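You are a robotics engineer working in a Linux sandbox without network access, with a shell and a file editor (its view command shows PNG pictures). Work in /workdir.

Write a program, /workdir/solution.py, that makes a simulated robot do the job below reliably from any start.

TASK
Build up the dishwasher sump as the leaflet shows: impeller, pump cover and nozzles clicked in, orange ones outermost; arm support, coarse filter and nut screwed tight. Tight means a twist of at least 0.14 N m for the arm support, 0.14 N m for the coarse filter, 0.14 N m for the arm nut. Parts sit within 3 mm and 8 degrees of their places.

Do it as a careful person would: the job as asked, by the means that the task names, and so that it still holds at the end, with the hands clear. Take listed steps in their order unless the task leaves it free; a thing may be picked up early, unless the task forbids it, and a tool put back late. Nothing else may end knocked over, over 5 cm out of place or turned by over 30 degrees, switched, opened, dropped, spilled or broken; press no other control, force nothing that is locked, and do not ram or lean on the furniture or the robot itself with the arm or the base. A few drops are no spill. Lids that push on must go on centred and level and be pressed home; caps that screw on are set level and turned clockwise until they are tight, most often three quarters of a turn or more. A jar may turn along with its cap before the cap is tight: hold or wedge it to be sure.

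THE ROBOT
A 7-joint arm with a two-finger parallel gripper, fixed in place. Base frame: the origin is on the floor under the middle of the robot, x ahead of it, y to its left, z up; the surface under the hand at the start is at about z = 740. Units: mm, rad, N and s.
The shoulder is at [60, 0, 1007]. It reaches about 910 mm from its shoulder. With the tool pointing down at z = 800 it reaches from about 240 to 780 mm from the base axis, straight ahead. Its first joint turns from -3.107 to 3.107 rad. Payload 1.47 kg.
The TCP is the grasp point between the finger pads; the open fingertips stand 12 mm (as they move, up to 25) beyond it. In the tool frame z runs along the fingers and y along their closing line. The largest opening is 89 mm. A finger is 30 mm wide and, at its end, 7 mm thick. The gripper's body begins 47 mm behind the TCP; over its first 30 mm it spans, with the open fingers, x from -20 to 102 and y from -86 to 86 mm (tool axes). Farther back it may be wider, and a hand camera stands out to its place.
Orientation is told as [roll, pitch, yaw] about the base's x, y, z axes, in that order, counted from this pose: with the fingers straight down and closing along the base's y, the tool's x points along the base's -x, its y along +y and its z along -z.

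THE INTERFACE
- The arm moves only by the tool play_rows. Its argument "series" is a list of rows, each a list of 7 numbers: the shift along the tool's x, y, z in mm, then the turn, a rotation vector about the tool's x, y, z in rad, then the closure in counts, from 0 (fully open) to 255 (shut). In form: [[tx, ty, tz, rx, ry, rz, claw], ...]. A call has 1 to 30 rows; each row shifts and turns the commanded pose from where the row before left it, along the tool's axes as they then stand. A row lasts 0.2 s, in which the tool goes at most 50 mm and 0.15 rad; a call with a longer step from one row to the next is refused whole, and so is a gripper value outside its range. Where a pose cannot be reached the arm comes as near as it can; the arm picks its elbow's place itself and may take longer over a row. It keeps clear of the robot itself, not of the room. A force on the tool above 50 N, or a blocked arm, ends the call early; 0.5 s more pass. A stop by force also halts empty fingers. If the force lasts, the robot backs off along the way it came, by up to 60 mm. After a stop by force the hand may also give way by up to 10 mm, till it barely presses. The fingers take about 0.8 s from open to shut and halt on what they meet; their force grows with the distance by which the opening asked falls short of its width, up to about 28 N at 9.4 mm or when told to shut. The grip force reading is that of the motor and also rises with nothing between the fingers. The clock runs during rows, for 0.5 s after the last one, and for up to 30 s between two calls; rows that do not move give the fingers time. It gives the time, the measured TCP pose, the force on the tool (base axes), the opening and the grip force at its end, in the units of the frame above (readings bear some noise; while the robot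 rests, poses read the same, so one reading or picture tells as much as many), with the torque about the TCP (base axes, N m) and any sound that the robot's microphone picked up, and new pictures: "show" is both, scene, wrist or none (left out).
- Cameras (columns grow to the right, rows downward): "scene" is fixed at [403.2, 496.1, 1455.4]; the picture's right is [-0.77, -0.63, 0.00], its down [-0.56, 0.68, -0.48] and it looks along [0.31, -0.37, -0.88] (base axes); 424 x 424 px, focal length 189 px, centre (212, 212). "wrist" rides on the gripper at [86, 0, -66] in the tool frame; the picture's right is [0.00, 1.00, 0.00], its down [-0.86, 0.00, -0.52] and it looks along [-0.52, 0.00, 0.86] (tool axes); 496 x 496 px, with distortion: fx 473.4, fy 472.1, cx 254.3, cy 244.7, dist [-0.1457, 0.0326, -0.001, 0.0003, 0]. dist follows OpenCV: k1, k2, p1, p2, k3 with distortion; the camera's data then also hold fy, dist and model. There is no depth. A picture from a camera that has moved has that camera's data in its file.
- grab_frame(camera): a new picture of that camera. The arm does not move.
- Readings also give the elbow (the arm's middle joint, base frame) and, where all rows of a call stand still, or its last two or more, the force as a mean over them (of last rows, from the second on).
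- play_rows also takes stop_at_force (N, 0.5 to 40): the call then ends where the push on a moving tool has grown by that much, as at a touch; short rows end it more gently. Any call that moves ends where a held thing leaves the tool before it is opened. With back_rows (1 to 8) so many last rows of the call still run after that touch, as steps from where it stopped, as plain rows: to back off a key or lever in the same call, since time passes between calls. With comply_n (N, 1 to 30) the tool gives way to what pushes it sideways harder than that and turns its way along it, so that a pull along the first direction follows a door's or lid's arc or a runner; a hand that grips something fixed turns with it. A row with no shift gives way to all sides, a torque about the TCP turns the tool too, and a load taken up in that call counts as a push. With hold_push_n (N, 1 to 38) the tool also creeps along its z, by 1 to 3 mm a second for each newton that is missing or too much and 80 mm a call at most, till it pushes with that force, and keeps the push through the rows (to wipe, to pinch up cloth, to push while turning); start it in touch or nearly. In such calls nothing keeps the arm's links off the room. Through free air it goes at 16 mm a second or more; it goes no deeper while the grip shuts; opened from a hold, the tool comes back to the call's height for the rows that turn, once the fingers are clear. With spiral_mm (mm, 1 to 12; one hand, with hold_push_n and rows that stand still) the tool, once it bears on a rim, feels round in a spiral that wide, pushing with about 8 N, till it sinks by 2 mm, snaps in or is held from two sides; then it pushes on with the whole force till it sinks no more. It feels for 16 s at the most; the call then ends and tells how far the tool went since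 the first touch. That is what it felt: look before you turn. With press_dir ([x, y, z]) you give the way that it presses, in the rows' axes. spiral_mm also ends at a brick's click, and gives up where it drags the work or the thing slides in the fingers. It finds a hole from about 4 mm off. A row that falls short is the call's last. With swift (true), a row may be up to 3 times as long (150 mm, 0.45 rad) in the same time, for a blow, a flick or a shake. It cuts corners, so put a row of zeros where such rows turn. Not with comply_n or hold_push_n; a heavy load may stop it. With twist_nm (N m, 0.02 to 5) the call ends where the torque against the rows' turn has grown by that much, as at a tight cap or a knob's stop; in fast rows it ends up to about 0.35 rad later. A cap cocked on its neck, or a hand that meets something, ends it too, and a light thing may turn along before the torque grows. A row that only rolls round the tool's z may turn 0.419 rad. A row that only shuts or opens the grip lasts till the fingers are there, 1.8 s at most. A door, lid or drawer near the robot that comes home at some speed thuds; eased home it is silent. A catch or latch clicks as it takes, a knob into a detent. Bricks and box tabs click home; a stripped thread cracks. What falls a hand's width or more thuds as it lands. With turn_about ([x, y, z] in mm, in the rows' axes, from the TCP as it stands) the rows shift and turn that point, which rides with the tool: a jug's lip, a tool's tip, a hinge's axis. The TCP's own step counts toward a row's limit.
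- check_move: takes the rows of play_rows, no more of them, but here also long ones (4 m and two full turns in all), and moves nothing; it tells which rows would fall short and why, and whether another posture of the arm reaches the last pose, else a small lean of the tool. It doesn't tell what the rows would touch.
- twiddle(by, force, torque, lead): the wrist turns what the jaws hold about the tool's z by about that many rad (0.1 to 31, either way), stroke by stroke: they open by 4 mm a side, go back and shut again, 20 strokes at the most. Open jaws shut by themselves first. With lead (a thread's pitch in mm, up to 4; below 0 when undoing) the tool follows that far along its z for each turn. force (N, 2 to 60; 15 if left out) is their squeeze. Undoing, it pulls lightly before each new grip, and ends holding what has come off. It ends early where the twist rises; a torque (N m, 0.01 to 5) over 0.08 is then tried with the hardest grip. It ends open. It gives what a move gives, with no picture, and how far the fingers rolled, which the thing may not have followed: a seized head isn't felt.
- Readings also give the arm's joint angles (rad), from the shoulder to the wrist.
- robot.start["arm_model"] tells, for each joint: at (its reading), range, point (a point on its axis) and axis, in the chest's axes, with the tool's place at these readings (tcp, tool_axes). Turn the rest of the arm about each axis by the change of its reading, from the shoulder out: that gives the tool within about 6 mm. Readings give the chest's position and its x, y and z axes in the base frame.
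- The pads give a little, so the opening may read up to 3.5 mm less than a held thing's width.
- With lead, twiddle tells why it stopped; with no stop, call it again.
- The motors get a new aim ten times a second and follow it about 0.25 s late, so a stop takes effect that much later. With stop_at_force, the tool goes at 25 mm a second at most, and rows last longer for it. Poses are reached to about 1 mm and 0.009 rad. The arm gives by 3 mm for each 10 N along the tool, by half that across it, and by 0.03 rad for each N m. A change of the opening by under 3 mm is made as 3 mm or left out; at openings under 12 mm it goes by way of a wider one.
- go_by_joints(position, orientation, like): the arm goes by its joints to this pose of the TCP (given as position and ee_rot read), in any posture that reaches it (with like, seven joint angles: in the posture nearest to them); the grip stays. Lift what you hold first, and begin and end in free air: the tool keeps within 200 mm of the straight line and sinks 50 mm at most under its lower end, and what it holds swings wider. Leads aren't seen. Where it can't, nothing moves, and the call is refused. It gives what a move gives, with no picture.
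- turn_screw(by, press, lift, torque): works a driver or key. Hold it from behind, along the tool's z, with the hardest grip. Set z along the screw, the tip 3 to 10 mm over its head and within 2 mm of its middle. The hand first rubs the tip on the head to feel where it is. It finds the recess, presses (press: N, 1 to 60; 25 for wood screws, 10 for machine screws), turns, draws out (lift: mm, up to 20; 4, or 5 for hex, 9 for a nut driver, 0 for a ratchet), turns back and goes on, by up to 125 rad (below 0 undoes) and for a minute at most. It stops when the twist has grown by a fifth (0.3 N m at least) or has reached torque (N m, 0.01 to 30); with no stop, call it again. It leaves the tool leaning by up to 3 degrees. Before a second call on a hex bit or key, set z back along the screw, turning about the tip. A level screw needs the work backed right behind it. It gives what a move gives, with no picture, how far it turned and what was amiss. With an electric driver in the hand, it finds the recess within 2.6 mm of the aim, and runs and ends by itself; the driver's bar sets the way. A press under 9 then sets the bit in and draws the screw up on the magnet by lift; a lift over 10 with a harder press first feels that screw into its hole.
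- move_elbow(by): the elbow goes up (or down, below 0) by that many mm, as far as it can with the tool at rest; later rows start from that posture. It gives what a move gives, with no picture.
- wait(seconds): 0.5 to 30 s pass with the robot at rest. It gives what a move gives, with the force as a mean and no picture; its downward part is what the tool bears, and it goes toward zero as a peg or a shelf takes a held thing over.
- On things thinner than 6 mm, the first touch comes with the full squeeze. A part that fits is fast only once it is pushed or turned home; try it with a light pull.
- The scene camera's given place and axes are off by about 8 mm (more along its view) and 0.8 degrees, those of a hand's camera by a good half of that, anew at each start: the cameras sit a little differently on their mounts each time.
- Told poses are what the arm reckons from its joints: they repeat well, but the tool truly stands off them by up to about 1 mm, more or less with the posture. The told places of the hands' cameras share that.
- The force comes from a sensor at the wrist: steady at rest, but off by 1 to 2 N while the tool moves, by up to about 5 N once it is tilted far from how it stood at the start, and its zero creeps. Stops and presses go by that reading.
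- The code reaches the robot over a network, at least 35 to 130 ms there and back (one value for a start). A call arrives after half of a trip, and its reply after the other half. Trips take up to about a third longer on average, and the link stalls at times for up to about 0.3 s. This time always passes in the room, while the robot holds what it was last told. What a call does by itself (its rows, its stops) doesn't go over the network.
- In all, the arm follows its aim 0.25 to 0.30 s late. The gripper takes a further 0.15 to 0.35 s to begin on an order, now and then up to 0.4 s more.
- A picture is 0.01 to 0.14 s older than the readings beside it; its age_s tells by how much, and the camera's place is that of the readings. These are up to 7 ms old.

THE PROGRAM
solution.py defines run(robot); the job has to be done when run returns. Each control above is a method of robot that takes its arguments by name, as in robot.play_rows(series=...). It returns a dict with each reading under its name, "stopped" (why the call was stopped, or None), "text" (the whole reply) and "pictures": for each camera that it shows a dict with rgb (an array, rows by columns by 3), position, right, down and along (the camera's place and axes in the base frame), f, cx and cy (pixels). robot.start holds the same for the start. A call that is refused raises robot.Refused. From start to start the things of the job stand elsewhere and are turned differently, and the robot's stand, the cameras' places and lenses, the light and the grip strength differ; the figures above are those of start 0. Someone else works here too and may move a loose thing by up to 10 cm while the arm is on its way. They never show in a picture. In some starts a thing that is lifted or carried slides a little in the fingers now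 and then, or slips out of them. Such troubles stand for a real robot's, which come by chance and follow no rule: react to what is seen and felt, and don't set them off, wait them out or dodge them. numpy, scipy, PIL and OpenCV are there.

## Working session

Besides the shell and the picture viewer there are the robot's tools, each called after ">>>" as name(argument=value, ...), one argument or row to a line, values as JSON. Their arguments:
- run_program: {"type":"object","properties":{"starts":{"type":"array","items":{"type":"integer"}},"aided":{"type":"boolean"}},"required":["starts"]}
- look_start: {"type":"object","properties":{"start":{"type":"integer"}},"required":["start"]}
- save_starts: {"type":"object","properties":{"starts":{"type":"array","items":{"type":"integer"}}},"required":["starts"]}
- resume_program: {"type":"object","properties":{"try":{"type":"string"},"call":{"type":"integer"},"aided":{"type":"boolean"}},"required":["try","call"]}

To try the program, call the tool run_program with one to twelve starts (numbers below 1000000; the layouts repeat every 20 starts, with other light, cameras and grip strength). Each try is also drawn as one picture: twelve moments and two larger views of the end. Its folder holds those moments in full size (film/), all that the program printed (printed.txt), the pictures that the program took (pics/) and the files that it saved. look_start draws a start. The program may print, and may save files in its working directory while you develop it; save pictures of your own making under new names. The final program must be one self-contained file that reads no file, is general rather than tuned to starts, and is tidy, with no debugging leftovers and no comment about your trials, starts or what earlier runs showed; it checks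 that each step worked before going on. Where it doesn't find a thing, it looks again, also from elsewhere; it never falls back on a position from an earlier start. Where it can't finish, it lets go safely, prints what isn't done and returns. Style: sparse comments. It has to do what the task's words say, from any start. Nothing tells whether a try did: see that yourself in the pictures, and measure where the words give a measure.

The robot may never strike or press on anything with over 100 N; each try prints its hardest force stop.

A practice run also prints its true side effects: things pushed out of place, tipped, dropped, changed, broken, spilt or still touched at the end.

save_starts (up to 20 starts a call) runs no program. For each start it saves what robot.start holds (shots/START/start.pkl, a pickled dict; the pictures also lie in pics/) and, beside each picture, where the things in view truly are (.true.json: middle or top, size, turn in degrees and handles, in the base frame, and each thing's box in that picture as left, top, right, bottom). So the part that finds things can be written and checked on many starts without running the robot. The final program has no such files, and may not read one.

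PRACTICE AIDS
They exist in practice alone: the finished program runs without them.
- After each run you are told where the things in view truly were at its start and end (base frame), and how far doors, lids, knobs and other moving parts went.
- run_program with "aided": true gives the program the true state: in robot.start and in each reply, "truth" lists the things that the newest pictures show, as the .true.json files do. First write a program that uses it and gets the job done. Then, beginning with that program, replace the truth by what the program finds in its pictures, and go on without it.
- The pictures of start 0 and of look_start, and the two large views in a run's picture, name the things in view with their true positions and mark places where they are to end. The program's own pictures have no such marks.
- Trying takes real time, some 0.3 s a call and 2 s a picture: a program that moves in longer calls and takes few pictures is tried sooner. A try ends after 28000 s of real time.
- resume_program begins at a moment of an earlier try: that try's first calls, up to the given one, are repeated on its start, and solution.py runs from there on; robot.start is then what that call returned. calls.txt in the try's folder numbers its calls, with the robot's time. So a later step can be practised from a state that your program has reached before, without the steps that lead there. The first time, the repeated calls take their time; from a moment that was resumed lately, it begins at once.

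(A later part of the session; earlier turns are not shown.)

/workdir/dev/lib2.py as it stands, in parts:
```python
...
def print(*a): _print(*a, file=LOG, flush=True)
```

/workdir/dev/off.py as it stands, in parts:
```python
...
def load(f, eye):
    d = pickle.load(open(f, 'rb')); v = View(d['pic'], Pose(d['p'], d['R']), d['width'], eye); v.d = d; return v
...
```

>>> run_program(
  starts=[20,21,22,23,24,25,26,27,28,29],
  aided=true,
)

```text
start 20: the program ran to its end; ended at 62 s after 39 calls; force stops 0; side effects: none; picture: runs/010_start20/film.png
truly, at the start (base frame, mm): dishwasher sump middle [550.0, -7.0, 776.0], turned -88.0 degrees; diverter disc middle [748.0, -82.0, 748.0], turned -129.0 degrees; filter screen middle [578.0, 409.0, 748.0], turned 97.0 degrees; fine filter middle [672.0, -260.0, 783.0], turned 63.0 degrees; bearing ring middle [406.0, 478.0, 745.0], turned 11.0 degrees; spray arm middle [385.0, 100.0, 750.0], turned -90.0 degrees; thrust washer middle [329.0, 212.0, 744.0], turned 9.0 degrees; pump impeller middle [497.0, -232.0, 749.0], turned -127.0 degrees; pump cover middle [392.0, -369.0, 752.0], turned -138.0 degrees; arm support middle [507.0, -322.0, 765.0], turned 175.0 degrees; coarse filter middle [386.0, -209.0, 774.0], turned -144.0 degrees; blue nozzle middle [486.0, 167.0, 749.0], turned -113.0 degrees; blue nozzle middle [617.0, 189.0, 749.0], turned 56.0 degrees; blue nozzle middle [318.0, 293.0, 749.0], turned 143.0 degrees; orange nozzle middle [320.0, 365.0, 749.0], turned 26.0 degrees; nozzle holder middle [398.0, 365.0, 745.0], turned -90.0 degrees
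truly, at the end (base frame, mm): dishwasher sump middle [550.0, -7.0, 776.0], turned -88.0 degrees; diverter disc middle [748.0, -82.0, 748.0], turned -129.0 degrees; filter screen middle [578.0, 409.0, 748.0], turned 97.0 degrees; fine filter middle [672.0, -260.0, 783.0], turned 63.0 degrees; spray arm middle [385.0, 100.0, 750.0], turned -90.0 degrees; pump impeller middle [497.0, -232.0, 749.0], turned -127.0 degrees; pump cover middle [392.0, -369.0, 752.0], turned -138.0 degrees; arm support middle [507.0, -322.0, 765.0], turned 175.0 degrees; coarse filter middle [386.0, -209.0, 774.0], turned -144.0 degrees; sump leaflet middle [806.0, 313.0, 873.0], turned -93.0 degrees; nozzle holder middle [398.0, 365.0, 745.0], turned -90.0 degrees

start 21: the program ran to its end; ended at 62 s after 39 calls; force stops 0; side effects: none; picture: runs/010_start21/film.png
truly, at the start (base frame, mm): dishwasher sump middle [517.0, 29.0, 776.0], turned -93.0 degrees; check valve middle [368.0, -286.0, 752.0], turned -66.0 degrees; diverter disc middle [379.0, -210.0, 748.0], turned 97.0 degrees; filter screen middle [522.0, 352.0, 748.0], turned -98.0 degrees; fine filter middle [648.0, -330.0, 783.0], turned -164.0 degrees; spray arm middle [295.0, -2.0, 750.0], turned -90.0 degrees; pump impeller middle [424.0, -302.0, 749.0], turned 1.0 degrees; pump cover middle [273.0, -213.0, 752.0], turned -23.0 degrees; arm support middle [520.0, -229.0, 765.0], turned 73.0 degrees; coarse filter middle [429.0, -405.0, 774.0], turned -130.0 degrees; blue nozzle middle [361.0, 180.0, 749.0], turned 179.0 degrees; nozzle holder middle [348.0, 315.0, 745.0], turned -90.0 degrees
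truly, at the end (base frame, mm): dishwasher sump middle [517.0, 29.0, 776.0], turned -93.0 degrees; check valve middle [368.0, -286.0, 752.0], turned -66.0 degrees; diverter disc middle [379.0, -210.0, 748.0], turned 97.0 degrees; filter screen middle [522.0, 352.0, 748.0], turned -98.0 degrees; fine filter middle [648.0, -330.0, 783.0], turned -164.0 degrees; spray arm middle [295.0, -2.0, 750.0], turned -90.0 degrees; pump impeller middle [424.0, -302.0, 749.0], turned 1.0 degrees; pump cover middle [273.0, -213.0, 752.0], turned -23.0 degrees; arm support middle [520.0, -229.0, 765.0], turned 73.0 degrees; coarse filter middle [429.0, -405.0, 774.0], turned -130.0 degrees; nozzle holder middle [348.0, 315.0, 745.0], turned -90.0 degrees; sump leaflet middle [761.0, 310.0, 873.0], turned -95.0 degrees

start 22: the program ran to its end; ended at 60 s after 39 calls; force stops 0; side effects: none; picture: runs/010_start22/film.png
truly, at the start (base frame, mm): dishwasher sump middle [428.0, 386.0, 776.0], turned -51.0 degrees; check valve middle [766.0, 177.0, 752.0], turned 6.0 degrees; diverter disc middle [502.0, 184.0, 748.0], turned -45.0 degrees; filter screen middle [92.0, 711.0, 748.0], turned 136.0 degrees; fine filter middle [668.0, 211.0, 783.0], turned -101.0 degrees; bearing ring middle [-6.0, 450.0, 745.0], turned -113.0 degrees; spray arm middle [272.0, 259.0, 750.0], turned 120.0 degrees; thrust washer middle [78.0, 365.0, 744.0], turned -42.0 degrees; pump impeller middle [418.0, 60.0, 749.0], turned 145.0 degrees; pump cover middle [503.0, -1.0, 752.0], turned -150.0 degrees; arm support middle [662.0, -39.0, 765.0], turned -16.0 degrees; coarse filter middle [594.0, 107.0, 774.0], turned 14.0 degrees; orange nozzle middle [214.0, 478.0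, 749.0], turned -99.0 degrees; blue nozzle middle [182.0, 532.0, 749.0], turned -21.0 degrees; blue nozzle middle [238.0, 567.0, 749.0], turned 153.0 degrees; blue nozzle middle [274.0, 488.0, 749.0], turned -139.0 degrees
truly, at the end (base frame, mm): dishwasher sump middle [428.0, 386.0, 776.0], turned -51.0 degrees; check valve middle [766.0, 177.0, 752.0], turned 6.0 degrees; filter screen middle [92.0, 711.0, 748.0], turned 136.0 degrees; fine filter middle [668.0, 211.0, 783.0], turned -101.0 degrees; bearing ring middle [-6.0, 450.0, 745.0], turned -113.0 degrees; spray arm middle [272.0, 259.0, 750.0], turned 120.0 degrees; thrust washer middle [78.0, 365.0, 744.0], turned -42.0 degrees; arm support middle [662.0, -39.0, 765.0], turned -16.0 degrees; coarse filter middle [594.0, 107.0, 774.0], turned 14.0 degrees; blue nozzle middle [238.0, 567.0, 749.0], turned 153.0 degrees; blue nozzle middle [331.0, 592.0, 749.0], turned -163.0 degrees; arm nut middle [-38.0, 618.0, 748.0], turned 98.0 degrees; sump leaflet middle [417.0, 735.0, 873.0], turned -42.0 degrees; nozzle holder middle [94.0, 468.0, 745.0], turned -45.0 degrees

start 23: the program ran to its end; ended at 62 s after 39 calls; force stops 0; side effects: none; picture: runs/010_start23/film.png
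truly, at the start (base frame, mm): dishwasher sump middle [613.0, 159.0, 776.0], turned 92.0 degrees; diverter disc middle [466.0, 20.0, 748.0], turned 176.0 degrees; filter screen middle [585.0, 459.0, 748.0], turned -91.0 degrees; fine filter middle [738.0, -85.0, 783.0], turned 90.0 degrees; spray arm middle [371.0, 161.0, 750.0], turned -90.0 degrees; pump impeller middle [316.0, -79.0, 749.0], turned 133.0 degrees; pump cover middle [758.0, -242.0, 752.0], turned -57.0 degrees; arm support middle [423.0, -115.0, 765.0], turned -131.0 degrees; coarse filter middle [471.0, -350.0, 774.0], turned -160.0 degrees; blue nozzle middle [315.0, 252.0, 749.0], turned 163.0 degrees; blue nozzle middle [459.0, 223.0, 749.0], turned 145.0 degrees; orange nozzle middle [306.0, 80.0, 749.0], turned -10.0 degrees
truly, at the end (base frame, mm): dishwasher sump middle [613.0, 159.0, 776.0], turned 92.0 degrees; diverter disc middle [466.0, 20.0, 748.0], turned 176.0 degrees; filter screen middle [585.0, 459.0, 748.0], turned -91.0 degrees; fine filter middle [738.0, -85.0, 783.0], turned 90.0 degrees; spray arm middle [371.0, 161.0, 750.0], turned -90.0 degrees; pump impeller middle [316.0, -79.0, 749.0], turned 133.0 degrees; pump cover middle [758.0, -242.0, 752.0], turned -57.0 degrees; arm support middle [423.0, -115.0, 765.0], turned -131.0 degrees; coarse filter middle [471.0, -350.0, 774.0], turned -160.0 degrees; sump leaflet middle [847.0, 298.0, 873.0], turned -93.0 degrees; nozzle holder middle [398.0, 415.0, 745.0], turned -90.0 degrees

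start 24: the program ran to its end; ended at 63 s after 39 calls; force stops 0; side effects: none; picture: runs/010_start24/film.png
truly, at the start (base frame, mm): dishwasher sump middle [513.0, 363.0, 776.0], turned 43.0 degrees; check valve middle [800.0, 155.0, 752.0], turned 18.0 degrees; diverter disc middle [621.0, -53.0, 748.0], turned 151.0 degrees; filter screen middle [302.0, 647.0, 748.0], turned 131.0 degrees; fine filter middle [720.0, 295.0, 783.0], turned -108.0 degrees; bearing ring middle [31.0, 616.0, 745.0], turned -119.0 degrees; spray arm middle [343.0, 272.0, 750.0], turned -45.0 degrees; thrust washer middle [187.0, 567.0, 744.0], turned 67.0 degrees; pump impeller middle [369.0, 157.0, 749.0], turned -143.0 degrees; pump cover middle [485.0, 120.0, 752.0], turned -66.0 degrees; arm support middle [575.0, 165.0, 765.0], turned -132.0 degrees; coarse filter middle [700.0, 98.0, 791.0], turned -38.0 degrees; arm nut middle [-34.0, 638.0, 748.0], turned -67.0 degrees
truly, at the end (base frame, mm): dishwasher sump middle [513.0, 363.0, 776.0], turned 43.0 degrees; filter screen middle [302.0, 647.0, 748.0], turned 131.0 degrees; fine filter middle [720.0, 295.0, 783.0], turned -108.0 degrees; bearing ring middle [31.0, 616.0, 745.0], turned -119.0 degrees; spray arm middle [343.0, 272.0, 750.0], turned -45.0 degrees; thrust washer middle [187.0, 567.0, 744.0], turned 67.0 degrees; pump impeller middle [369.0, 157.0, 749.0], turned -143.0 degrees; coarse filter middle [700.0, 98.0, 791.0], turned -38.0 degrees; blue nozzle middle [421.0, 487.0, 749.0], turned 68.0 degrees; blue nozzle middle [463.0, 535.0, 749.0], turned -171.0 degrees; arm nut middle [-34.0, 638.0, 748.0], turned -67.0 degrees; sump leaflet middle [512.0, 745.0, 873.0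], turned -43.0 degrees; nozzle holder middle [165.0, 468.0, 745.0], turned -45.0 degrees

start 25: the program ran to its end; ended at 61 s after 39 calls; force stops 0; side effects: none; picture: runs/010_start25/film.png
truly, at the start (base frame, mm): dishwasher sump middle [537.0, 66.0, 776.0], turned -81.0 degrees; check valve middle [613.0, -154.0, 752.0], turned -86.0 degrees; diverter disc middle [429.0, -190.0, 748.0], turned 166.0 degrees; filter screen middle [582.0, 405.0, 748.0], turned -92.0 degrees; fine filter middle [602.0, -334.0, 783.0], turned -74.0 degrees; bearing ring middle [309.0, 325.0, 745.0], turned -148.0 degrees; spray arm middle [377.0, 110.0, 750.0], turned -89.0 degrees; thrust washer middle [492.0, 642.0, 744.0], turned -33.0 degrees; pump impeller middle [516.0, -169.0, 749.0], turned -97.0 degrees; pump cover middle [312.0, -169.0, 752.0], turned 149.0 degrees; arm support middle [699.0, -205.0, 765.0], turned -156.0 degrees; coarse filter middle [442.0, -349.0, 774.0], turned 141.0 degrees; arm nut middle [346.0, 638.0, 748.0], turned -178.0 degrees
truly, at the end (base frame, mm): dishwasher sump middle [537.0, 66.0, 776.0], turned -81.0 degrees; diverter disc middle [429.0, -190.0, 748.0], turned 166.0 degrees; filter screen middle [582.0, 405.0, 748.0], turned -92.0 degrees; fine filter middle [602.0, -334.0, 783.0], turned -74.0 degrees; bearing ring middle [309.0, 325.0, 745.0], turned -148.0 degrees; spray arm middle [377.0, 110.0, 750.0], turned -89.0 degrees; thrust washer middle [492.0, 642.0, 744.0], turned -33.0 degrees; pump impeller middle [516.0, -169.0, 749.0], turned -97.0 degrees; pump cover middle [312.0, -169.0, 752.0], turned 149.0 degrees; arm support middle [699.0, -205.0, 765.0], turned -156.0 degrees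; coarse filter middle [442.0, -349.0, 774.0], turned 141.0 degrees; arm nut middle [346.0, 638.0, 748.0], turned -178.0 degrees; nozzle holder middle [398.0, 365.0, 745.0], turned -90.0 degrees; sump leaflet middle [805.0, 321.0, 873.0], turned -85.0 degrees

start 26: the program ran to its end; ended at 60 s after 39 calls; force stops 0; side effects: none; picture: runs/010_start26/film.png
truly, at the start (base frame, mm): dishwasher sump middle [580.0, 2.0, 776.0], turned -92.0 degrees; check valve middle [411.0, -292.0, 752.0], turned 175.0 degrees; diverter disc middle [365.0, -388.0, 748.0], turned -61.0 degrees; filter screen middle [570.0, 310.0, 748.0], turned -90.0 degrees; fine filter middle [666.0, -439.0, 783.0], turned 163.0 degrees; bearing ring middle [301.0, 413.0, 745.0], turned 26.0 degrees; spray arm middle [412.0, -61.0, 750.0], turned -94.0 degrees; pump impeller middle [519.0, -458.0, 749.0], turned 173.0 degrees; pump cover middle [766.0, -307.0, 752.0], turned -144.0 degrees; arm support middle [593.0, -220.0, 765.0], turned -164.0 degrees; coarse filter middle [480.0, -325.0, 791.0], turned -91.0 degrees; arm nut middle [477.0, 490.0, 748.0], turned -106.0 degrees
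truly, at the end (base frame, mm): dishwasher sump middle [580.0, 2.0, 776.0], turned -92.0 degrees; check valve middle [411.0, -292.0, 752.0], turned 175.0 degrees; diverter disc middle [365.0, -388.0, 748.0], turned -61.0 degrees; filter screen middle [570.0, 310.0, 748.0], turned -90.0 degrees; fine filter middle [666.0, -439.0, 783.0], turned 163.0 degrees; bearing ring middle [301.0, 413.0, 745.0], turned 26.0 degrees; spray arm middle [412.0, -61.0, 750.0], turned -94.0 degrees; pump impeller middle [519.0, -458.0, 749.0], turned 173.0 degrees; pump cover middle [766.0, -307.0, 752.0], turned -144.0 degrees; arm support middle [593.0, -220.0, 765.0], turned -164.0 degrees; coarse filter middle [480.0, -325.0, 791.0], turned -91.0 degrees; arm nut middle [477.0, 490.0, 748.0], turned -106.0 degrees; nozzle holder middle [398.0, 265.0, 745.0], turned -90.0 degrees; sump leaflet middle [841.0, 256.0, 873.0], turned -96.0 degrees

start 27: the program ran to its end; ended at 62 s after 39 calls; force stops 0; side effects: none; picture: runs/010_start27/film.png
truly, at the start (base frame, mm): dishwasher sump middle [650.0, 100.0, 776.0], turned -90.0 degrees; diverter disc middle [704.0, -125.0, 748.0], turned 75.0 degrees; filter screen middle [674.0, 391.0, 748.0], turned -91.0 degrees; fine filter middle [481.0, -202.0, 783.0], turned 143.0 degrees; spray arm middle [485.0, 100.0, 750.0], turned -90.0 degrees; pump impeller middle [697.0, -269.0, 749.0], turned -115.0 degrees; pump cover middle [423.0, -56.0, 752.0], turned -176.0 degrees; arm support middle [893.0, 39.0, 765.0], turned 39.0 degrees; coarse filter middle [548.0, -414.0, 774.0], turned -110.0 degrees; orange nozzle middle [536.0, 203.0, 749.0], turned 56.0 degrees
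truly, at the end (base frame, mm): dishwasher sump middle [650.0, 100.0, 776.0], turned -90.0 degrees; diverter disc middle [704.0, -125.0, 748.0], turned 75.0 degrees; filter screen middle [674.0, 391.0, 748.0], turned -91.0 degrees; fine filter middle [481.0, -202.0, 783.0], turned 143.0 degrees; spray arm middle [485.0, 100.0, 750.0], turned -90.0 degrees; pump impeller middle [697.0, -269.0, 749.0], turned -115.0 degrees; pump cover middle [423.0, -56.0, 752.0], turned -176.0 degrees; arm support middle [893.0, 39.0, 765.0], turned 39.0 degrees; coarse filter middle [548.0, -414.0, 774.0], turned -110.0 degrees; orange nozzle middle [536.0, 203.0, 749.0], turned 56.0 degrees; nozzle holder middle [510.0, 359.0, 745.0], turned -79.0 degrees; sump leaflet middle [924.0, 349.0, 873.0], turned -85.0 degrees

start 28: the program ran to its end; ended at 58 s after 39 calls; force stops 0; side effects: none; picture: runs/010_start28/film.png
truly, at the start (base frame, mm): dishwasher sump middle [643.0, 223.0, 776.0], turned -102.0 degrees; check valve middle [403.0, -108.0, 752.0], turned -4.0 degrees; diverter disc middle [635.0, 3.0, 748.0], turned -176.0 degrees; filter screen middle [654.0, 561.0, 748.0], turned -84.0 degrees; fine filter middle [497.0, -3.0, 783.0], turned -25.0 degrees; bearing ring middle [436.0, 577.0, 745.0], turned -121.0 degrees; spray arm middle [387.0, 182.0, 750.0], turned -86.0 degrees; thrust washer middle [515.0, 581.0, 744.0], turned 170.0 degrees; pump impeller middle [399.0, -229.0, 749.0], turned -106.0 degrees; pump cover middle [464.0, -159.0, 752.0], turned 85.0 degrees; arm support middle [767.0, -15.0, 765.0], turned 50.0 degrees; coarse filter middle [702.0, -197.0, 774.0], turned -84.0 degrees; arm nut middle [356.0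, 434.0, 748.0], turned -130.0 degrees
truly, at the end (base frame, mm): dishwasher sump middle [643.0, 223.0, 776.0], turned -102.0 degrees; diverter disc middle [635.0, 3.0, 748.0], turned -176.0 degrees; filter screen middle [654.0, 561.0, 748.0], turned -84.0 degrees; fine filter middle [497.0, -3.0, 783.0], turned -25.0 degrees; bearing ring middle [436.0, 577.0, 745.0], turned -121.0 degrees; spray arm middle [387.0, 182.0, 750.0], turned -86.0 degrees; thrust washer middle [515.0, 581.0, 744.0], turned 170.0 degrees; pump cover middle [464.0, -159.0, 752.0], turned 85.0 degrees; arm support middle [767.0, -15.0, 765.0], turned 50.0 degrees; coarse filter middle [702.0, -197.0, 774.0], turned -84.0 degrees; arm nut middle [356.0, 434.0, 748.0], turned -130.0 degrees; sump leaflet middle [878.0, 400.0, 873.0], turned -90.0 degrees; nozzle holder middle [448.0, 465.0, 745.0], turned -90.0 degrees

start 29: the program ran to its end; ended at 65 s after 39 calls; force stops 0; side effects: none; picture: runs/010_start29/film.png
truly, at the start (base frame, mm): dishwasher sump middle [443.0, 112.0, 776.0], turned -89.0 degrees; diverter disc middle [411.0, -104.0, 748.0], turned -103.0 degrees; filter screen middle [491.0, 414.0, 748.0], turned -96.0 degrees; fine filter middle [654.0, -299.0, 783.0], turned 121.0 degrees; bearing ring middle [251.0, 468.0, 745.0], turned 133.0 degrees; spray arm middle [279.0, 62.0, 750.0], turned 87.0 degrees; thrust washer middle [231.0, 589.0, 744.0], turned -160.0 degrees; pump cover middle [520.0, -355.0, 752.0], turned 107.0 degrees; arm support middle [614.0, -121.0, 765.0], turned -133.0 degrees; coarse filter middle [397.0, -240.0, 774.0], turned -115.0 degrees; blue nozzle middle [604.0, 83.0, 749.0], turned 179.0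 degrees; arm nut middle [320.0, 472.0, 748.0], turned 80.0 degrees; sump leaflet middle [715.0, 358.0, 873.0], turned -86.0 degrees; nozzle holder middle [298.0, 365.0, 745.0], turned -90.0 degrees
truly, at the end (base frame, mm): dishwasher sump middle [443.0, 112.0, 776.0], turned -89.0 degrees; diverter disc middle [411.0, -104.0, 748.0], turned -103.0 degrees; filter screen middle [491.0, 414.0, 748.0], turned -96.0 degrees; fine filter middle [654.0, -299.0, 783.0], turned 121.0 degrees; bearing ring middle [251.0, 468.0, 745.0], turned 133.0 degrees; spray arm middle [279.0, 62.0, 750.0], turned 87.0 degrees; thrust washer middle [231.0, 589.0, 744.0], turned -160.0 degrees; pump cover middle [520.0, -355.0, 752.0], turned 107.0 degrees; coarse filter middle [397.0, -240.0, 774.0], turned -115.0 degrees; blue nozzle middle [604.0, 83.0, 749.0], turned 179.0 degrees; arm nut middle [320.0, 472.0, 748.0], turned 80.0 degrees; nozzle holder middle [298.0, 365.0, 745.0], turned -90.0 degrees; sump leaflet middle [715.0, 358.0, 873.0], turned -86.0 degrees
```

>>> run_program(
  starts=[30,31,32,33,34,35,36,37,38,39],
  aided=true,
)

```text
start 30: the program ran to its end; ended at 58 s after 39 calls; force stops 0; side effects: none; picture: runs/011_start30/film.png
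truly, at the start (base frame, mm): dishwasher sump middle [592.0, 61.0, 776.0], turned -88.0 degrees; check valve middle [685.0, -418.0, 752.0], turned -42.0 degrees; diverter disc middle [443.0, -296.0, 748.0], turned -77.0 degrees; filter screen middle [620.0, 360.0, 748.0], turned -90.0 degrees; fine filter middle [574.0, -385.0, 783.0], turned 24.0 degrees; bearing ring middle [404.0, 574.0, 745.0], turned -76.0 degrees; spray arm middle [446.0, 35.0, 750.0], turned -87.0 degrees; thrust washer middle [440.0, 474.0, 744.0], turned 90.0 degrees; pump impeller middle [508.0, -170.0, 749.0], turned -90.0 degrees; pump cover middle [428.0, -418.0, 752.0], turned -79.0 degrees; arm support middle [776.0, -192.0, 765.0], turned -63.0 degrees; coarse filter middle [637.0, -250.0, 774.0], turned -24.0 degrees; arm nut middle [367.0, 321.0, 748.0], turned 124.0 degrees
truly, at the end (base frame, mm): dishwasher sump middle [592.0, 61.0, 776.0], turned -88.0 degrees; diverter disc middle [443.0, -296.0, 748.0], turned -77.0 degrees; filter screen middle [620.0, 360.0, 748.0], turned -90.0 degrees; fine filter middle [574.0, -385.0, 783.0], turned 24.0 degrees; bearing ring middle [404.0, 574.0, 745.0], turned -76.0 degrees; spray arm middle [446.0, 35.0, 750.0], turned -87.0 degrees; thrust washer middle [440.0, 474.0, 744.0], turned 90.0 degrees; pump cover middle [428.0, -418.0, 752.0], turned -79.0 degrees; arm support middle [776.0, -192.0, 765.0], turned -63.0 degrees; coarse filter middle [637.0, -250.0, 774.0], turned -24.0 degrees; orange nozzle middle [739.0, 96.0, 749.0], turned -71.0 degrees; arm nut middle [367.0, 321.0, 748.0], turned 124.0 degrees; nozzle holder middle [448.0, 315.0, 745.0], turned -90.0 degrees; sump leaflet middle [889.0, 273.0, 873.0],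 turned -88.0 degrees

start 31: the program ran to its end; ended at 64 s after 39 calls; force stops 0; side effects: none; picture: runs/011_start31/film.png
truly, at the start (base frame, mm): dishwasher sump middle [505.0, 96.0, 776.0], turned -91.0 degrees; check valve middle [332.0, -307.0, 752.0], turned -7.0 degrees; diverter disc middle [403.0, -117.0, 748.0], turned -45.0 degrees; filter screen middle [490.0, 418.0, 748.0], turned -95.0 degrees; fine filter middle [648.0, -275.0, 783.0], turned 119.0 degrees; spray arm middle [332.0, 123.0, 750.0], turned -97.0 degrees; pump impeller middle [260.0, -293.0, 749.0], turned 100.0 degrees; pump cover middle [302.0, -181.0, 752.0], turned -115.0 degrees; arm support middle [672.0, -116.0, 765.0], turned 4.0 degrees; coarse filter middle [426.0, -271.0, 774.0], turned -58.0 degrees
truly, at the end (base frame, mm): dishwasher sump middle [505.0, 96.0, 776.0], turned -91.0 degrees; check valve middle [332.0, -307.0, 752.0], turned -7.0 degrees; diverter disc middle [403.0, -117.0, 748.0], turned -45.0 degrees; filter screen middle [490.0, 418.0, 748.0], turned -95.0 degrees; fine filter middle [648.0, -275.0, 783.0], turned 119.0 degrees; spray arm middle [332.0, 123.0, 750.0], turned -97.0 degrees; pump impeller middle [260.0, -293.0, 749.0], turned 100.0 degrees; pump cover middle [302.0, -181.0, 752.0], turned -115.0 degrees; arm support middle [672.0, -116.0, 765.0], turned 4.0 degrees; coarse filter middle [426.0, -271.0, 774.0], turned -58.0 degrees; sump leaflet middle [729.0, 195.0, 873.0], turned -94.0 degrees; nozzle holder middle [298.0, 365.0, 745.0], turned -90.0 degrees

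start 32: the program ran to its end; ended at 61 s after 39 calls; force stops 0; side effects: none; picture: runs/011_start32/film.png
truly, at the start (base frame, mm): dishwasher sump middle [616.0, -4.0, 776.0], turned -90.0 degrees; diverter disc middle [626.0, -409.0, 748.0], turned 61.0 degrees; filter screen middle [696.0, 297.0, 748.0], turned 87.0 degrees; fine filter middle [454.0, -507.0, 783.0], turned 171.0 degrees; spray arm middle [485.0, 0.0, 750.0], turned -90.0 degrees; thrust washer middle [425.0, 54.0, 744.0], turned -16.0 degrees; pump impeller middle [633.0, -190.0, 749.0], turned -49.0 degrees; pump cover middle [467.0, -278.0, 752.0], turned -13.0 degrees; arm support middle [629.0, -289.0, 765.0], turned 12.0 degrees; coarse filter middle [807.0, -123.0, 774.0], turned -166.0 degrees; blue nozzle middle [572.0, 181.0, 749.0], turned 20.0 degrees; blue nozzle middle [428.0, 145.0, 749.0], turned -33.0 degrees; nozzle holder middle [498.0, 265.0, 745.0], turned -90.0 degrees
truly, at the end (base frame, mm): dishwasher sump middle [616.0, -4.0, 776.0], turned -90.0 degrees; diverter disc middle [626.0, -409.0, 748.0], turned 61.0 degrees; filter screen middle [696.0, 297.0, 748.0], turned 87.0 degrees; fine filter middle [454.0, -507.0, 783.0], turned 171.0 degrees; spray arm middle [485.0, 0.0, 750.0], turned -90.0 degrees; pump cover middle [467.0, -278.0, 752.0], turned -13.0 degrees; arm support middle [629.0, -289.0, 765.0], turned 12.0 degrees; coarse filter middle [807.0, -123.0, 774.0], turned -166.0 degrees; nozzle holder middle [498.0, 265.0, 745.0], turned -90.0 degrees; sump leaflet middle [924.0, 212.0, 873.0], turned -91.0 degrees

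start 33: the program ran to its end; ended at 65 s after 39 calls; force stops 0; side effects: none; picture: runs/011_start33/film.png
truly, at the start (base frame, mm): dishwasher sump middle [579.0, 207.0, 776.0], turned -90.0 degrees; check valve middle [574.0, -286.0, 752.0], turned 60.0 degrees; diverter disc middle [584.0, -83.0, 748.0], turned -131.0 degrees; filter screen middle [584.0, 533.0, 748.0], turned -96.0 degrees; fine filter middle [740.0, -141.0, 783.0], turned 115.0 degrees; bearing ring middle [446.0, 751.0, 745.0], turned 145.0 degrees; spray arm middle [366.0, 88.0, 750.0], turned -100.0 degrees; thrust washer middle [430.0, 584.0, 744.0], turned 172.0 degrees; pump impeller middle [629.0, 27.0, 749.0], turned 163.0 degrees; pump cover middle [352.0, -123.0, 752.0], turned -37.0 degrees; arm support middle [768.0, 33.0, 765.0], turned -113.0 degrees; coarse filter middle [467.0, -187.0, 774.0], turned -37.0 degrees; arm nut middle [386.0, 708.0, 748.0], turned 176.0 degrees
truly, at the end (base frame, mm): dishwasher sump middle [579.0, 207.0, 776.0], turned -90.0 degrees; diverter disc middle [584.0, -83.0, 748.0], turned -131.0 degrees; filter screen middle [584.0, 533.0, 748.0], turned -96.0 degrees; fine filter middle [740.0, -141.0, 783.0], turned 115.0 degrees; bearing ring middle [446.0, 751.0, 745.0], turned 145.0 degrees; spray arm middle [366.0, 88.0, 750.0], turned -100.0 degrees; thrust washer middle [430.0, 584.0, 744.0], turned 172.0 degrees; pump cover middle [352.0, -123.0, 752.0], turned -37.0 degrees; coarse filter middle [467.0, -187.0, 774.0], turned -37.0 degrees; arm nut middle [386.0, 708.0, 748.0], turned 176.0 degrees; sump leaflet middle [829.0, 357.0, 873.0], turned -90.0 degrees; nozzle holder middle [398.0, 465.0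, 745.0], turned -90.0 degrees

start 34: the program ran to its end; ended at 60 s after 39 calls; force stops 0; side effects: none; picture: runs/011_start34/film.png
truly, at the start (base frame, mm): dishwasher sump middle [600.0, 100.0, 776.0], turned -90.0 degrees; check valve middle [380.0, -134.0, 752.0], turned 36.0 degrees; diverter disc middle [465.0, -232.0, 748.0], turned -115.0 degrees; filter screen middle [601.0, 456.0, 748.0], turned -92.0 degrees; fine filter middle [747.0, -187.0, 783.0], turned 153.0 degrees; bearing ring middle [509.0, 643.0, 745.0], turned -137.0 degrees; spray arm middle [435.0, 100.0, 750.0], turned -90.0 degrees; thrust washer middle [466.0, 519.0, 744.0], turned -29.0 degrees; pump impeller middle [440.0, -116.0, 749.0], turned 73.0 degrees; pump cover middle [543.0, -138.0, 752.0], turned -11.0 degrees; arm support middle [848.0, 34.0, 765.0], turned 34.0 degrees; coarse filter middle [469.0, -383.0, 774.0], turned -110.0 degrees; blue nozzle middle [417.0, 545.0, 749.0], turned -70.0 degrees; blue nozzle middle [356.0, -49.0, 749.0], turned -165.0 degrees; arm nut middle [464.0, 579.0, 748.0], turned 104.0 degrees
truly, at the end (base frame, mm): dishwasher sump middle [600.0, 100.0, 776.0], turned -90.0 degrees; diverter disc middle [465.0, -232.0, 748.0], turned -115.0 degrees; filter screen middle [601.0, 456.0, 748.0], turned -92.0 degrees; fine filter middle [747.0, -187.0, 783.0], turned 153.0 degrees; bearing ring middle [509.0, 643.0, 745.0], turned -137.0 degrees; spray arm middle [435.0, 100.0, 750.0], turned -90.0 degrees; thrust washer middle [466.0, 519.0, 744.0], turned -29.0 degrees; pump impeller middle [440.0, -116.0, 749.0], turned 73.0 degrees; pump cover middle [543.0, -138.0, 752.0], turned -11.0 degrees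; arm support middle [848.0, 34.0, 765.0], turned 34.0 degrees; coarse filter middle [469.0, -383.0, 774.0], turned -110.0 degrees; blue nozzle middle [417.0, 545.0, 749.0], turned -70.0 degrees; arm nut middle [464.0, 579.0, 748.0], turned 104.0 degrees; nozzle holder middle [448.0, 365.0, 745.0], turned -90.0 degrees; sump leaflet middle [903.0, 329.0, 873.0], turned -91.0 degrees

start 35: the program ran to its end; ended at 62 s after 39 calls; force stops 0; side effects: none; picture: runs/011_start35/film.png
truly, at the start (base frame, mm): dishwasher sump middle [665.0, 144.0, 776.0], turned -104.0 degrees; check valve middle [584.0, -292.0, 752.0], turned 35.0 degrees; diverter disc middle [637.0, -63.0, 748.0], turned -92.0 degrees; filter screen middle [689.0, 487.0, 748.0], turned -84.0 degrees; fine filter middle [711.0, -298.0, 783.0], turned 142.0 degrees; spray arm middle [485.0, 150.0, 750.0], turned -90.0 degrees; pump impeller middle [461.0, -183.0, 749.0], turned -54.0 degrees; pump cover middle [467.0, -88.0, 752.0], turned 175.0 degrees; arm support middle [790.0, -118.0, 765.0], turned -53.0 degrees; coarse filter middle [600.0, -176.0, 774.0], turned -17.0 degrees; blue nozzle middle [431.0, 237.0, 749.0], turned -17.0 degrees; blue nozzle middle [417.0, 156.0, 749.0], turned 134.0 degrees
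truly, at the end (base frame, mm): dishwasher sump middle [665.0, 144.0, 776.0], turned -104.0 degrees; check valve middle [584.0, -292.0, 752.0], turned 35.0 degrees; diverter disc middle [637.0, -63.0, 748.0], turned -92.0 degrees; filter screen middle [689.0, 487.0, 748.0], turned -84.0 degrees; fine filter middle [711.0, -298.0, 783.0], turned 142.0 degrees; spray arm middle [485.0, 150.0, 750.0], turned -90.0 degrees; pump impeller middle [461.0, -183.0, 749.0], turned -54.0 degrees; pump cover middle [467.0, -88.0, 752.0], turned 175.0 degrees; arm support middle [790.0, -118.0, 765.0], turned -53.0 degrees; coarse filter middle [600.0, -176.0, 774.0], turned -17.0 degrees; sump leaflet middle [937.0, 300.0, 873.0], turned -97.0 degrees; nozzle holder middle [498.0, 415.0, 745.0], turned -90.0 degrees

start 36: the program ran to its end; ended at 61 s after 39 calls; force stops 0; side effects: none; picture: runs/011_start36/film.png
truly, at the start (base frame, mm): dishwasher sump middle [567.0, 196.0, 776.0], turned -89.0 degrees; diverter disc middle [370.0, -126.0, 748.0], turned 133.0 degrees; filter screen middle [570.0, 510.0, 748.0], turned -90.0 degrees; fine filter middle [744.0, -179.0, 783.0], turned 147.0 degrees; spray arm middle [385.0, 200.0, 750.0], turned -90.0 degrees; thrust washer middle [322.0, 359.0, 744.0], turned -156.0 degrees; pump impeller middle [322.0, 159.0, 749.0], turned 178.0 degrees; pump cover middle [531.0, -28.0, 752.0], turned -65.0 degrees; arm support middle [678.0, -22.0, 765.0], turned 33.0 degrees; coarse filter middle [389.0, -284.0, 774.0], turned -127.0 degrees; blue nozzle middle [327.0, 272.0, 749.0], turned -50.0 degrees; orange nozzle middle [449.0, 223.0, 749.0], turned 93.0 degrees; nozzle holder middle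 [398.0, 465.0, 745.0], turned -90.0 degrees
truly, at the end (base frame, mm): dishwasher sump middle [567.0, 196.0, 776.0], turned -89.0 degrees; diverter disc middle [370.0, -126.0, 748.0], turned 133.0 degrees; filter screen middle [570.0, 510.0, 748.0], turned -90.0 degrees; fine filter middle [744.0, -179.0, 783.0], turned 147.0 degrees; spray arm middle [385.0, 200.0, 750.0], turned -90.0 degrees; pump impeller middle [322.0, 159.0, 749.0], turned 178.0 degrees; pump cover middle [531.0, -28.0, 752.0], turned -65.0 degrees; arm support middle [678.0, -22.0, 765.0], turned 33.0 degrees; coarse filter middle [389.0, -284.0, 774.0], turned -127.0 degrees; orange nozzle middle [449.0, 223.0, 749.0], turned 93.0 degrees; sump leaflet middle [790.0, 372.0, 873.0], turned -95.0 degrees; nozzle holder middle [398.0, 465.0, 745.0], turned -90.0 degrees

start 37: the program ran to its end; ended at 61 s after 39 calls; force stops 0; side effects: none; picture: runs/011_start37/film.png
truly, at the start (base frame, mm): dishwasher sump middle [486.0, -4.0, 776.0], turned -6.0 degrees; check valve middle [548.0, -176.0, 752.0], turned -145.0 degrees; diverter disc middle [401.0, -174.0, 748.0], turned -100.0 degrees; filter screen middle [513.0, 276.0, 748.0], turned -93.0 degrees; fine filter middle [701.0, -448.0, 783.0], turned -117.0 degrees; bearing ring middle [356.0, 337.0, 745.0], turned 162.0 degrees; spray arm middle [282.0, -147.0, 750.0], turned 89.0 degrees; thrust washer middle [282.0, 335.0, 744.0], turned -25.0 degrees; pump impeller middle [558.0, -527.0, 749.0], turned 39.0 degrees; pump cover middle [340.0, -492.0, 752.0], turned 156.0 degrees; arm support middle [703.0, -288.0, 765.0], turned 34.0 degrees; coarse filter middle [378.0, -312.0, 791.0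], turned -76.0 degrees; arm nut middle [525.0, 462.0, 748.0], turned -37.0 degrees
truly, at the end (base frame, mm): dishwasher sump middle [486.0, -4.0, 776.0], turned -6.0 degrees; diverter disc middle [401.0, -174.0, 748.0], turned -100.0 degrees; filter screen middle [513.0, 276.0, 748.0], turned -93.0 degrees; bearing ring middle [356.0, 337.0, 745.0], turned 162.0 degrees; spray arm middle [282.0, -147.0, 750.0], turned 89.0 degrees; thrust washer middle [282.0, 335.0, 744.0], turned -25.0 degrees; pump cover middle [340.0, -492.0, 752.0], turned 156.0 degrees; arm support middle [703.0, -288.0, 765.0], turned 34.0 degrees; coarse filter middle [378.0, -312.0, 791.0], turned -76.0 degrees; arm nut middle [525.0, 462.0, 748.0], turned -37.0 degrees; nozzle holder middle [348.0, 215.0, 745.0], turned -90.0 degrees; sump leaflet middle [788.0, 33.0, 873.0], turned -92.0 degrees

start 38: the program ran to its end; ended at 60 s after 39 calls; force stops 0; side effects: none; picture: runs/011_start38/film.png
truly, at the start (base frame, mm): dishwasher sump middle [480.0, 24.0, 776.0], turned 91.0 degrees; diverter disc middle [486.0, -457.0, 748.0], turned 167.0 degrees; filter screen middle [527.0, 368.0, 748.0], turned -87.0 degrees; fine filter middle [626.0, -214.0, 783.0], turned 176.0 degrees; bearing ring middle [386.0, 421.0, 745.0], turned -76.0 degrees; spray arm middle [345.0, 50.0, 750.0], turned 89.0 degrees; thrust washer middle [258.0, 344.0, 744.0], turned -125.0 degrees; pump impeller middle [381.0, -442.0, 749.0], turned -42.0 degrees; pump cover middle [325.0, -192.0, 752.0], turned -156.0 degrees; arm support middle [600.0, -362.0, 765.0], turned 129.0 degrees; coarse filter middle [451.0, -287.0, 774.0], turned -91.0 degrees; orange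 nozzle middle [324.0, 445.0, 749.0], turned 155.0 degrees; arm nut middle [336.0, 530.0, 748.0], turned -50.0 degrees
truly, at the end (base frame, mm): dishwasher sump middle [480.0, 24.0, 776.0], turned 91.0 degrees; diverter disc middle [486.0, -457.0, 748.0], turned 167.0 degrees; filter screen middle [527.0, 368.0, 748.0], turned -87.0 degrees; fine filter middle [626.0, -214.0, 783.0], turned 176.0 degrees; bearing ring middle [386.0, 421.0, 745.0], turned -76.0 degrees; spray arm middle [345.0, 50.0, 750.0], turned 89.0 degrees; thrust washer middle [258.0, 344.0, 744.0], turned -125.0 degrees; pump impeller middle [381.0, -442.0, 749.0], turned -42.0 degrees; pump cover middle [325.0, -192.0, 752.0], turned -156.0 degrees; arm support middle [600.0, -362.0, 765.0], turned 129.0 degrees; coarse filter middle [451.0, -287.0, 774.0], turned -91.0 degrees; orange nozzle middle [324.0, 445.0, 749.0], turned 155.0 degrees; blue nozzle middle [628.0, 150.0, 749.0], turned 133.0 degrees; arm nut middle [336.0, 530.0, 748.0], turned -50.0 degrees; sump leaflet middle [770.0, 210.0, 873.0], turned -88.0 degrees; nozzle holder middle [348.0, 315.0, 745.0], turned -90.0 degrees

start 39: the program ran to its end; ended at 66 s after 39 calls; force stops 0; side effects: none; picture: runs/011_start39/film.png
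truly, at the start (base frame, mm): dishwasher sump middle [554.0, 34.0, 776.0], turned -89.0 degrees; diverter disc middle [301.0, -218.0, 748.0], turned -167.0 degrees; filter screen middle [553.0, 385.0, 748.0], turned -96.0 degrees; fine filter middle [677.0, -379.0, 783.0], turned 106.0 degrees; spray arm middle [349.0, 48.0, 750.0], turned -95.0 degrees; pump impeller middle [350.0, -339.0, 749.0], turned -46.0 degrees; pump cover middle [250.0, -101.0, 752.0], turned -125.0 degrees; arm support middle [425.0, -196.0, 765.0], turned -151.0 degrees; coarse filter middle [335.0, -486.0, 774.0], turned -75.0 degrees
truly, at the end (base frame, mm): dishwasher sump middle [554.0, 34.0, 776.0], turned -89.0 degrees; diverter disc middle [301.0, -218.0, 748.0], turned -167.0 degrees; filter screen middle [553.0, 385.0, 748.0], turned -96.0 degrees; fine filter middle [677.0, -379.0, 783.0], turned 106.0 degrees; spray arm middle [349.0, 48.0, 750.0], turned -95.0 degrees; pump impeller middle [350.0, -339.0, 749.0], turned -46.0 degrees; pump cover middle [250.0, -101.0, 752.0], turned -125.0 degrees; arm support middle [425.0, -196.0, 765.0], turned -151.0 degrees; coarse filter middle [335.0, -486.0, 774.0], turned -75.0 degrees; sump leaflet middle [790.0, 238.0, 873.0], turned -88.0 degrees; nozzle holder middle [348.0, 315.0, 745.0], turned -90.0 degrees
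```

```bash
cd /workdir; grep -h -v '   \.' runs/01[01]_start*/log.txt | grep -v start | head; head -12 runs/010_start21/log.txt; python3 - <<'E'
import json,glob
for d in sorted(glob.glob('/workdir/runs/01[01]_start*')):
    T=json.load(open(d+'/truth.json')); print(d[-2:],len(T),len(glob.glob(d+'/*.pkl')),[(t['name'],t['centre'],t['tilt']) for t in T if t['tilt'] and t['name'] not in('arm support','coarse filter')], [t['size'] for t in T if 'leaflet' in t['name']])
E
```

```text
[9 13] the robot refused a move (it found no way there; nothing moved) [ 263.1  -259.96 1129.05] [-0.91 -0.94  0.    2.5  -0.    1.03  0.  ]
[9 13] the robot refused a move (it found no way there; nothing moved) [ 263.1  -260.16 1129.05] [-0.91 -0.94  0.    2.51 -0.    1.03  0.  ]
[9 12] the robot refused a move (it found no way there; nothing moved) [ 263.2  -259.87 1129.05] [-0.91 -0.94  0.    2.51  0.    1.03 -0.  ]
[9 13] the robot refused a move (it found no way there; nothing moved) [ 263.2  -259.96 1129.05] [-0.91 -0.94  0.    2.51 -0.    1.03  0.  ]
[9 13] the robot refused a move (it found no way there; nothing moved) [ 263.1  -260.17 1129.05] [-0.91 -0.94  0.    2.51  0.    1.03  0.  ]
[9 13] the robot refused a move (it found no way there; nothing moved) [ 263.   -259.96 1129.05] [-0.91 -0.94 -0.    2.51 -0.    1.03 -0.  ]
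[9 13] the robot refused a move (it found no way there; nothing moved) [ 263.1  -259.86 1129.05] [-0.91 -0.94 -0.    2.51  0.    1.03  0.  ]
[9 13] the robot refused a move (it found no way there; nothing moved) [ 263.1  -259.96 1129.05] [-0.91 -0.94 -0.    2.51  0.    1.03 -0.  ]
[9 13] the robot refused a move (it found no way there; nothing moved) [ 263.2  -259.86 1129.05] [-0.91 -0.94  0.    2.51 -0.    1.03 -0.  ]
[9 14] the robot refused a move (it found no way there; nothing moved) [ 263.1  -259.96 1129.05] [-0.91 -0.94  0.    2.51 -0.    1.03  0.  ]
[0 0] start [ 378.4   54.  1098.3] [ 1.21 -0.75 -0.67  2.12 -0.44  1.65 -2.49]
[1 1]    . play_ {'series': 3} p [378.4, 53.8, 1120.1] F [-0.22 -0.18  0.18] T [0.0, 0.01, 0.0] w 88.8  
[2 5]    . go_by {} p [2.9, 324.6, 1129.0] F [0.  0.  0.2] T [-0.01, 0.01, 0.01] w 88.8  
[3 6]    . play_ {'series': 1, 'show': 'wrist'} p [3.1, 324.5, 1128.9] F [0.19 0.02 0.24] T [0.0, 0.02, 0.02] w 88.8  
[4 7]    . go_by {} p [215.7, 290.5, 1129.2] F [0.  0.2 0.1] T [-0.02, 0.01, 0.0] w 88.8  
[5 8]    . play_ {'series': 1, 'show': 'wrist'} p [215.2, 290.7, 1128.9] F [0.08 0.01 0.19] T [0.0, 0.02, 0.02] w 88.8  
[6 10]    . go_by {} p [361.5, 133.4, 1129.0] F [ 0.  -0.2  0.4] T [0.01, 0.03, 0.01] w 88.8  
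[7 10]    . play_ {'series': 1, 'show': 'wrist'} p [361.3, 133.9, 1128.9] F [ 0.03 -0.07  0.32] T [0.0, 0.03, 0.0] w 88.8  
[8 12]    . go_by {} p [380.0, -79.9, 1128.8] F [0.  0.1 0.2] T [-0.01, 0.01, -0.02] w 88.8  
[9 13]    . play_ {'series': 1, 'show': 'wrist'} p [380.0, -79.9, 1128.7] F [0.11 0.13 0.16] T [-0.01, 0.03, -0.02] w 88.8  
[9 13] the robot refused a move (it found no way there; nothing moved) [ 263.1  -260.16 1129.05] [-0.91 -0.94  0.    2.51 -0.    1.03  0.  ]
[10 16]    . go_by {} p [423.9, -538.0, 1129.4] F [ 0.   0.1 -0.1] T [-0.02, 0.0, -0.02] w 88.8  
20 21 18 [] [[420.0, 193.0, 265.0]]
21 20 18 [] [[420.0, 193.0, 265.0]]
22 20 18 [] [[420.0, 193.0, 265.0]]
23 21 18 [] [[420.0, 193.0, 265.0]]
24 21 18 [] [[420.0, 193.0, 265.0]]
25 21 18 [] [[420.0, 193.0, 265.0]]
26 21 18 [] [[420.0, 193.0, 265.0]]
27 21 18 [('blue nozzle', [533.0, 450.0, 748.0], 90)] [[420.0, 193.0, 265.0]]
28 21 18 [] [[420.0, 193.0, 265.0]]
29 21 18 [('blue nozzle', [235.0, 395.0, 748.0], 90)] [[420.0, 193.0, 265.0]]
30 21 18 [] [[420.0, 193.0, 265.0]]
31 21 18 [] [[420.0, 193.0, 265.0]]
32 21 18 [] [[420.0, 193.0, 265.0]]
33 21 18 [] [[420.0, 193.0, 265.0]]
34 21 18 [] [[420.0, 193.0, 265.0]]
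35 20 18 [] [[420.0, 193.0, 265.0]]
36 21 18 [] [[420.0, 193.0, 265.0]]
37 21 18 [] [[420.0, 193.0, 265.0]]
38 21 18 [] [[420.0, 193.0, 265.0]]
39 21 18 [] [[420.0, 193.0, 265.0]]
```

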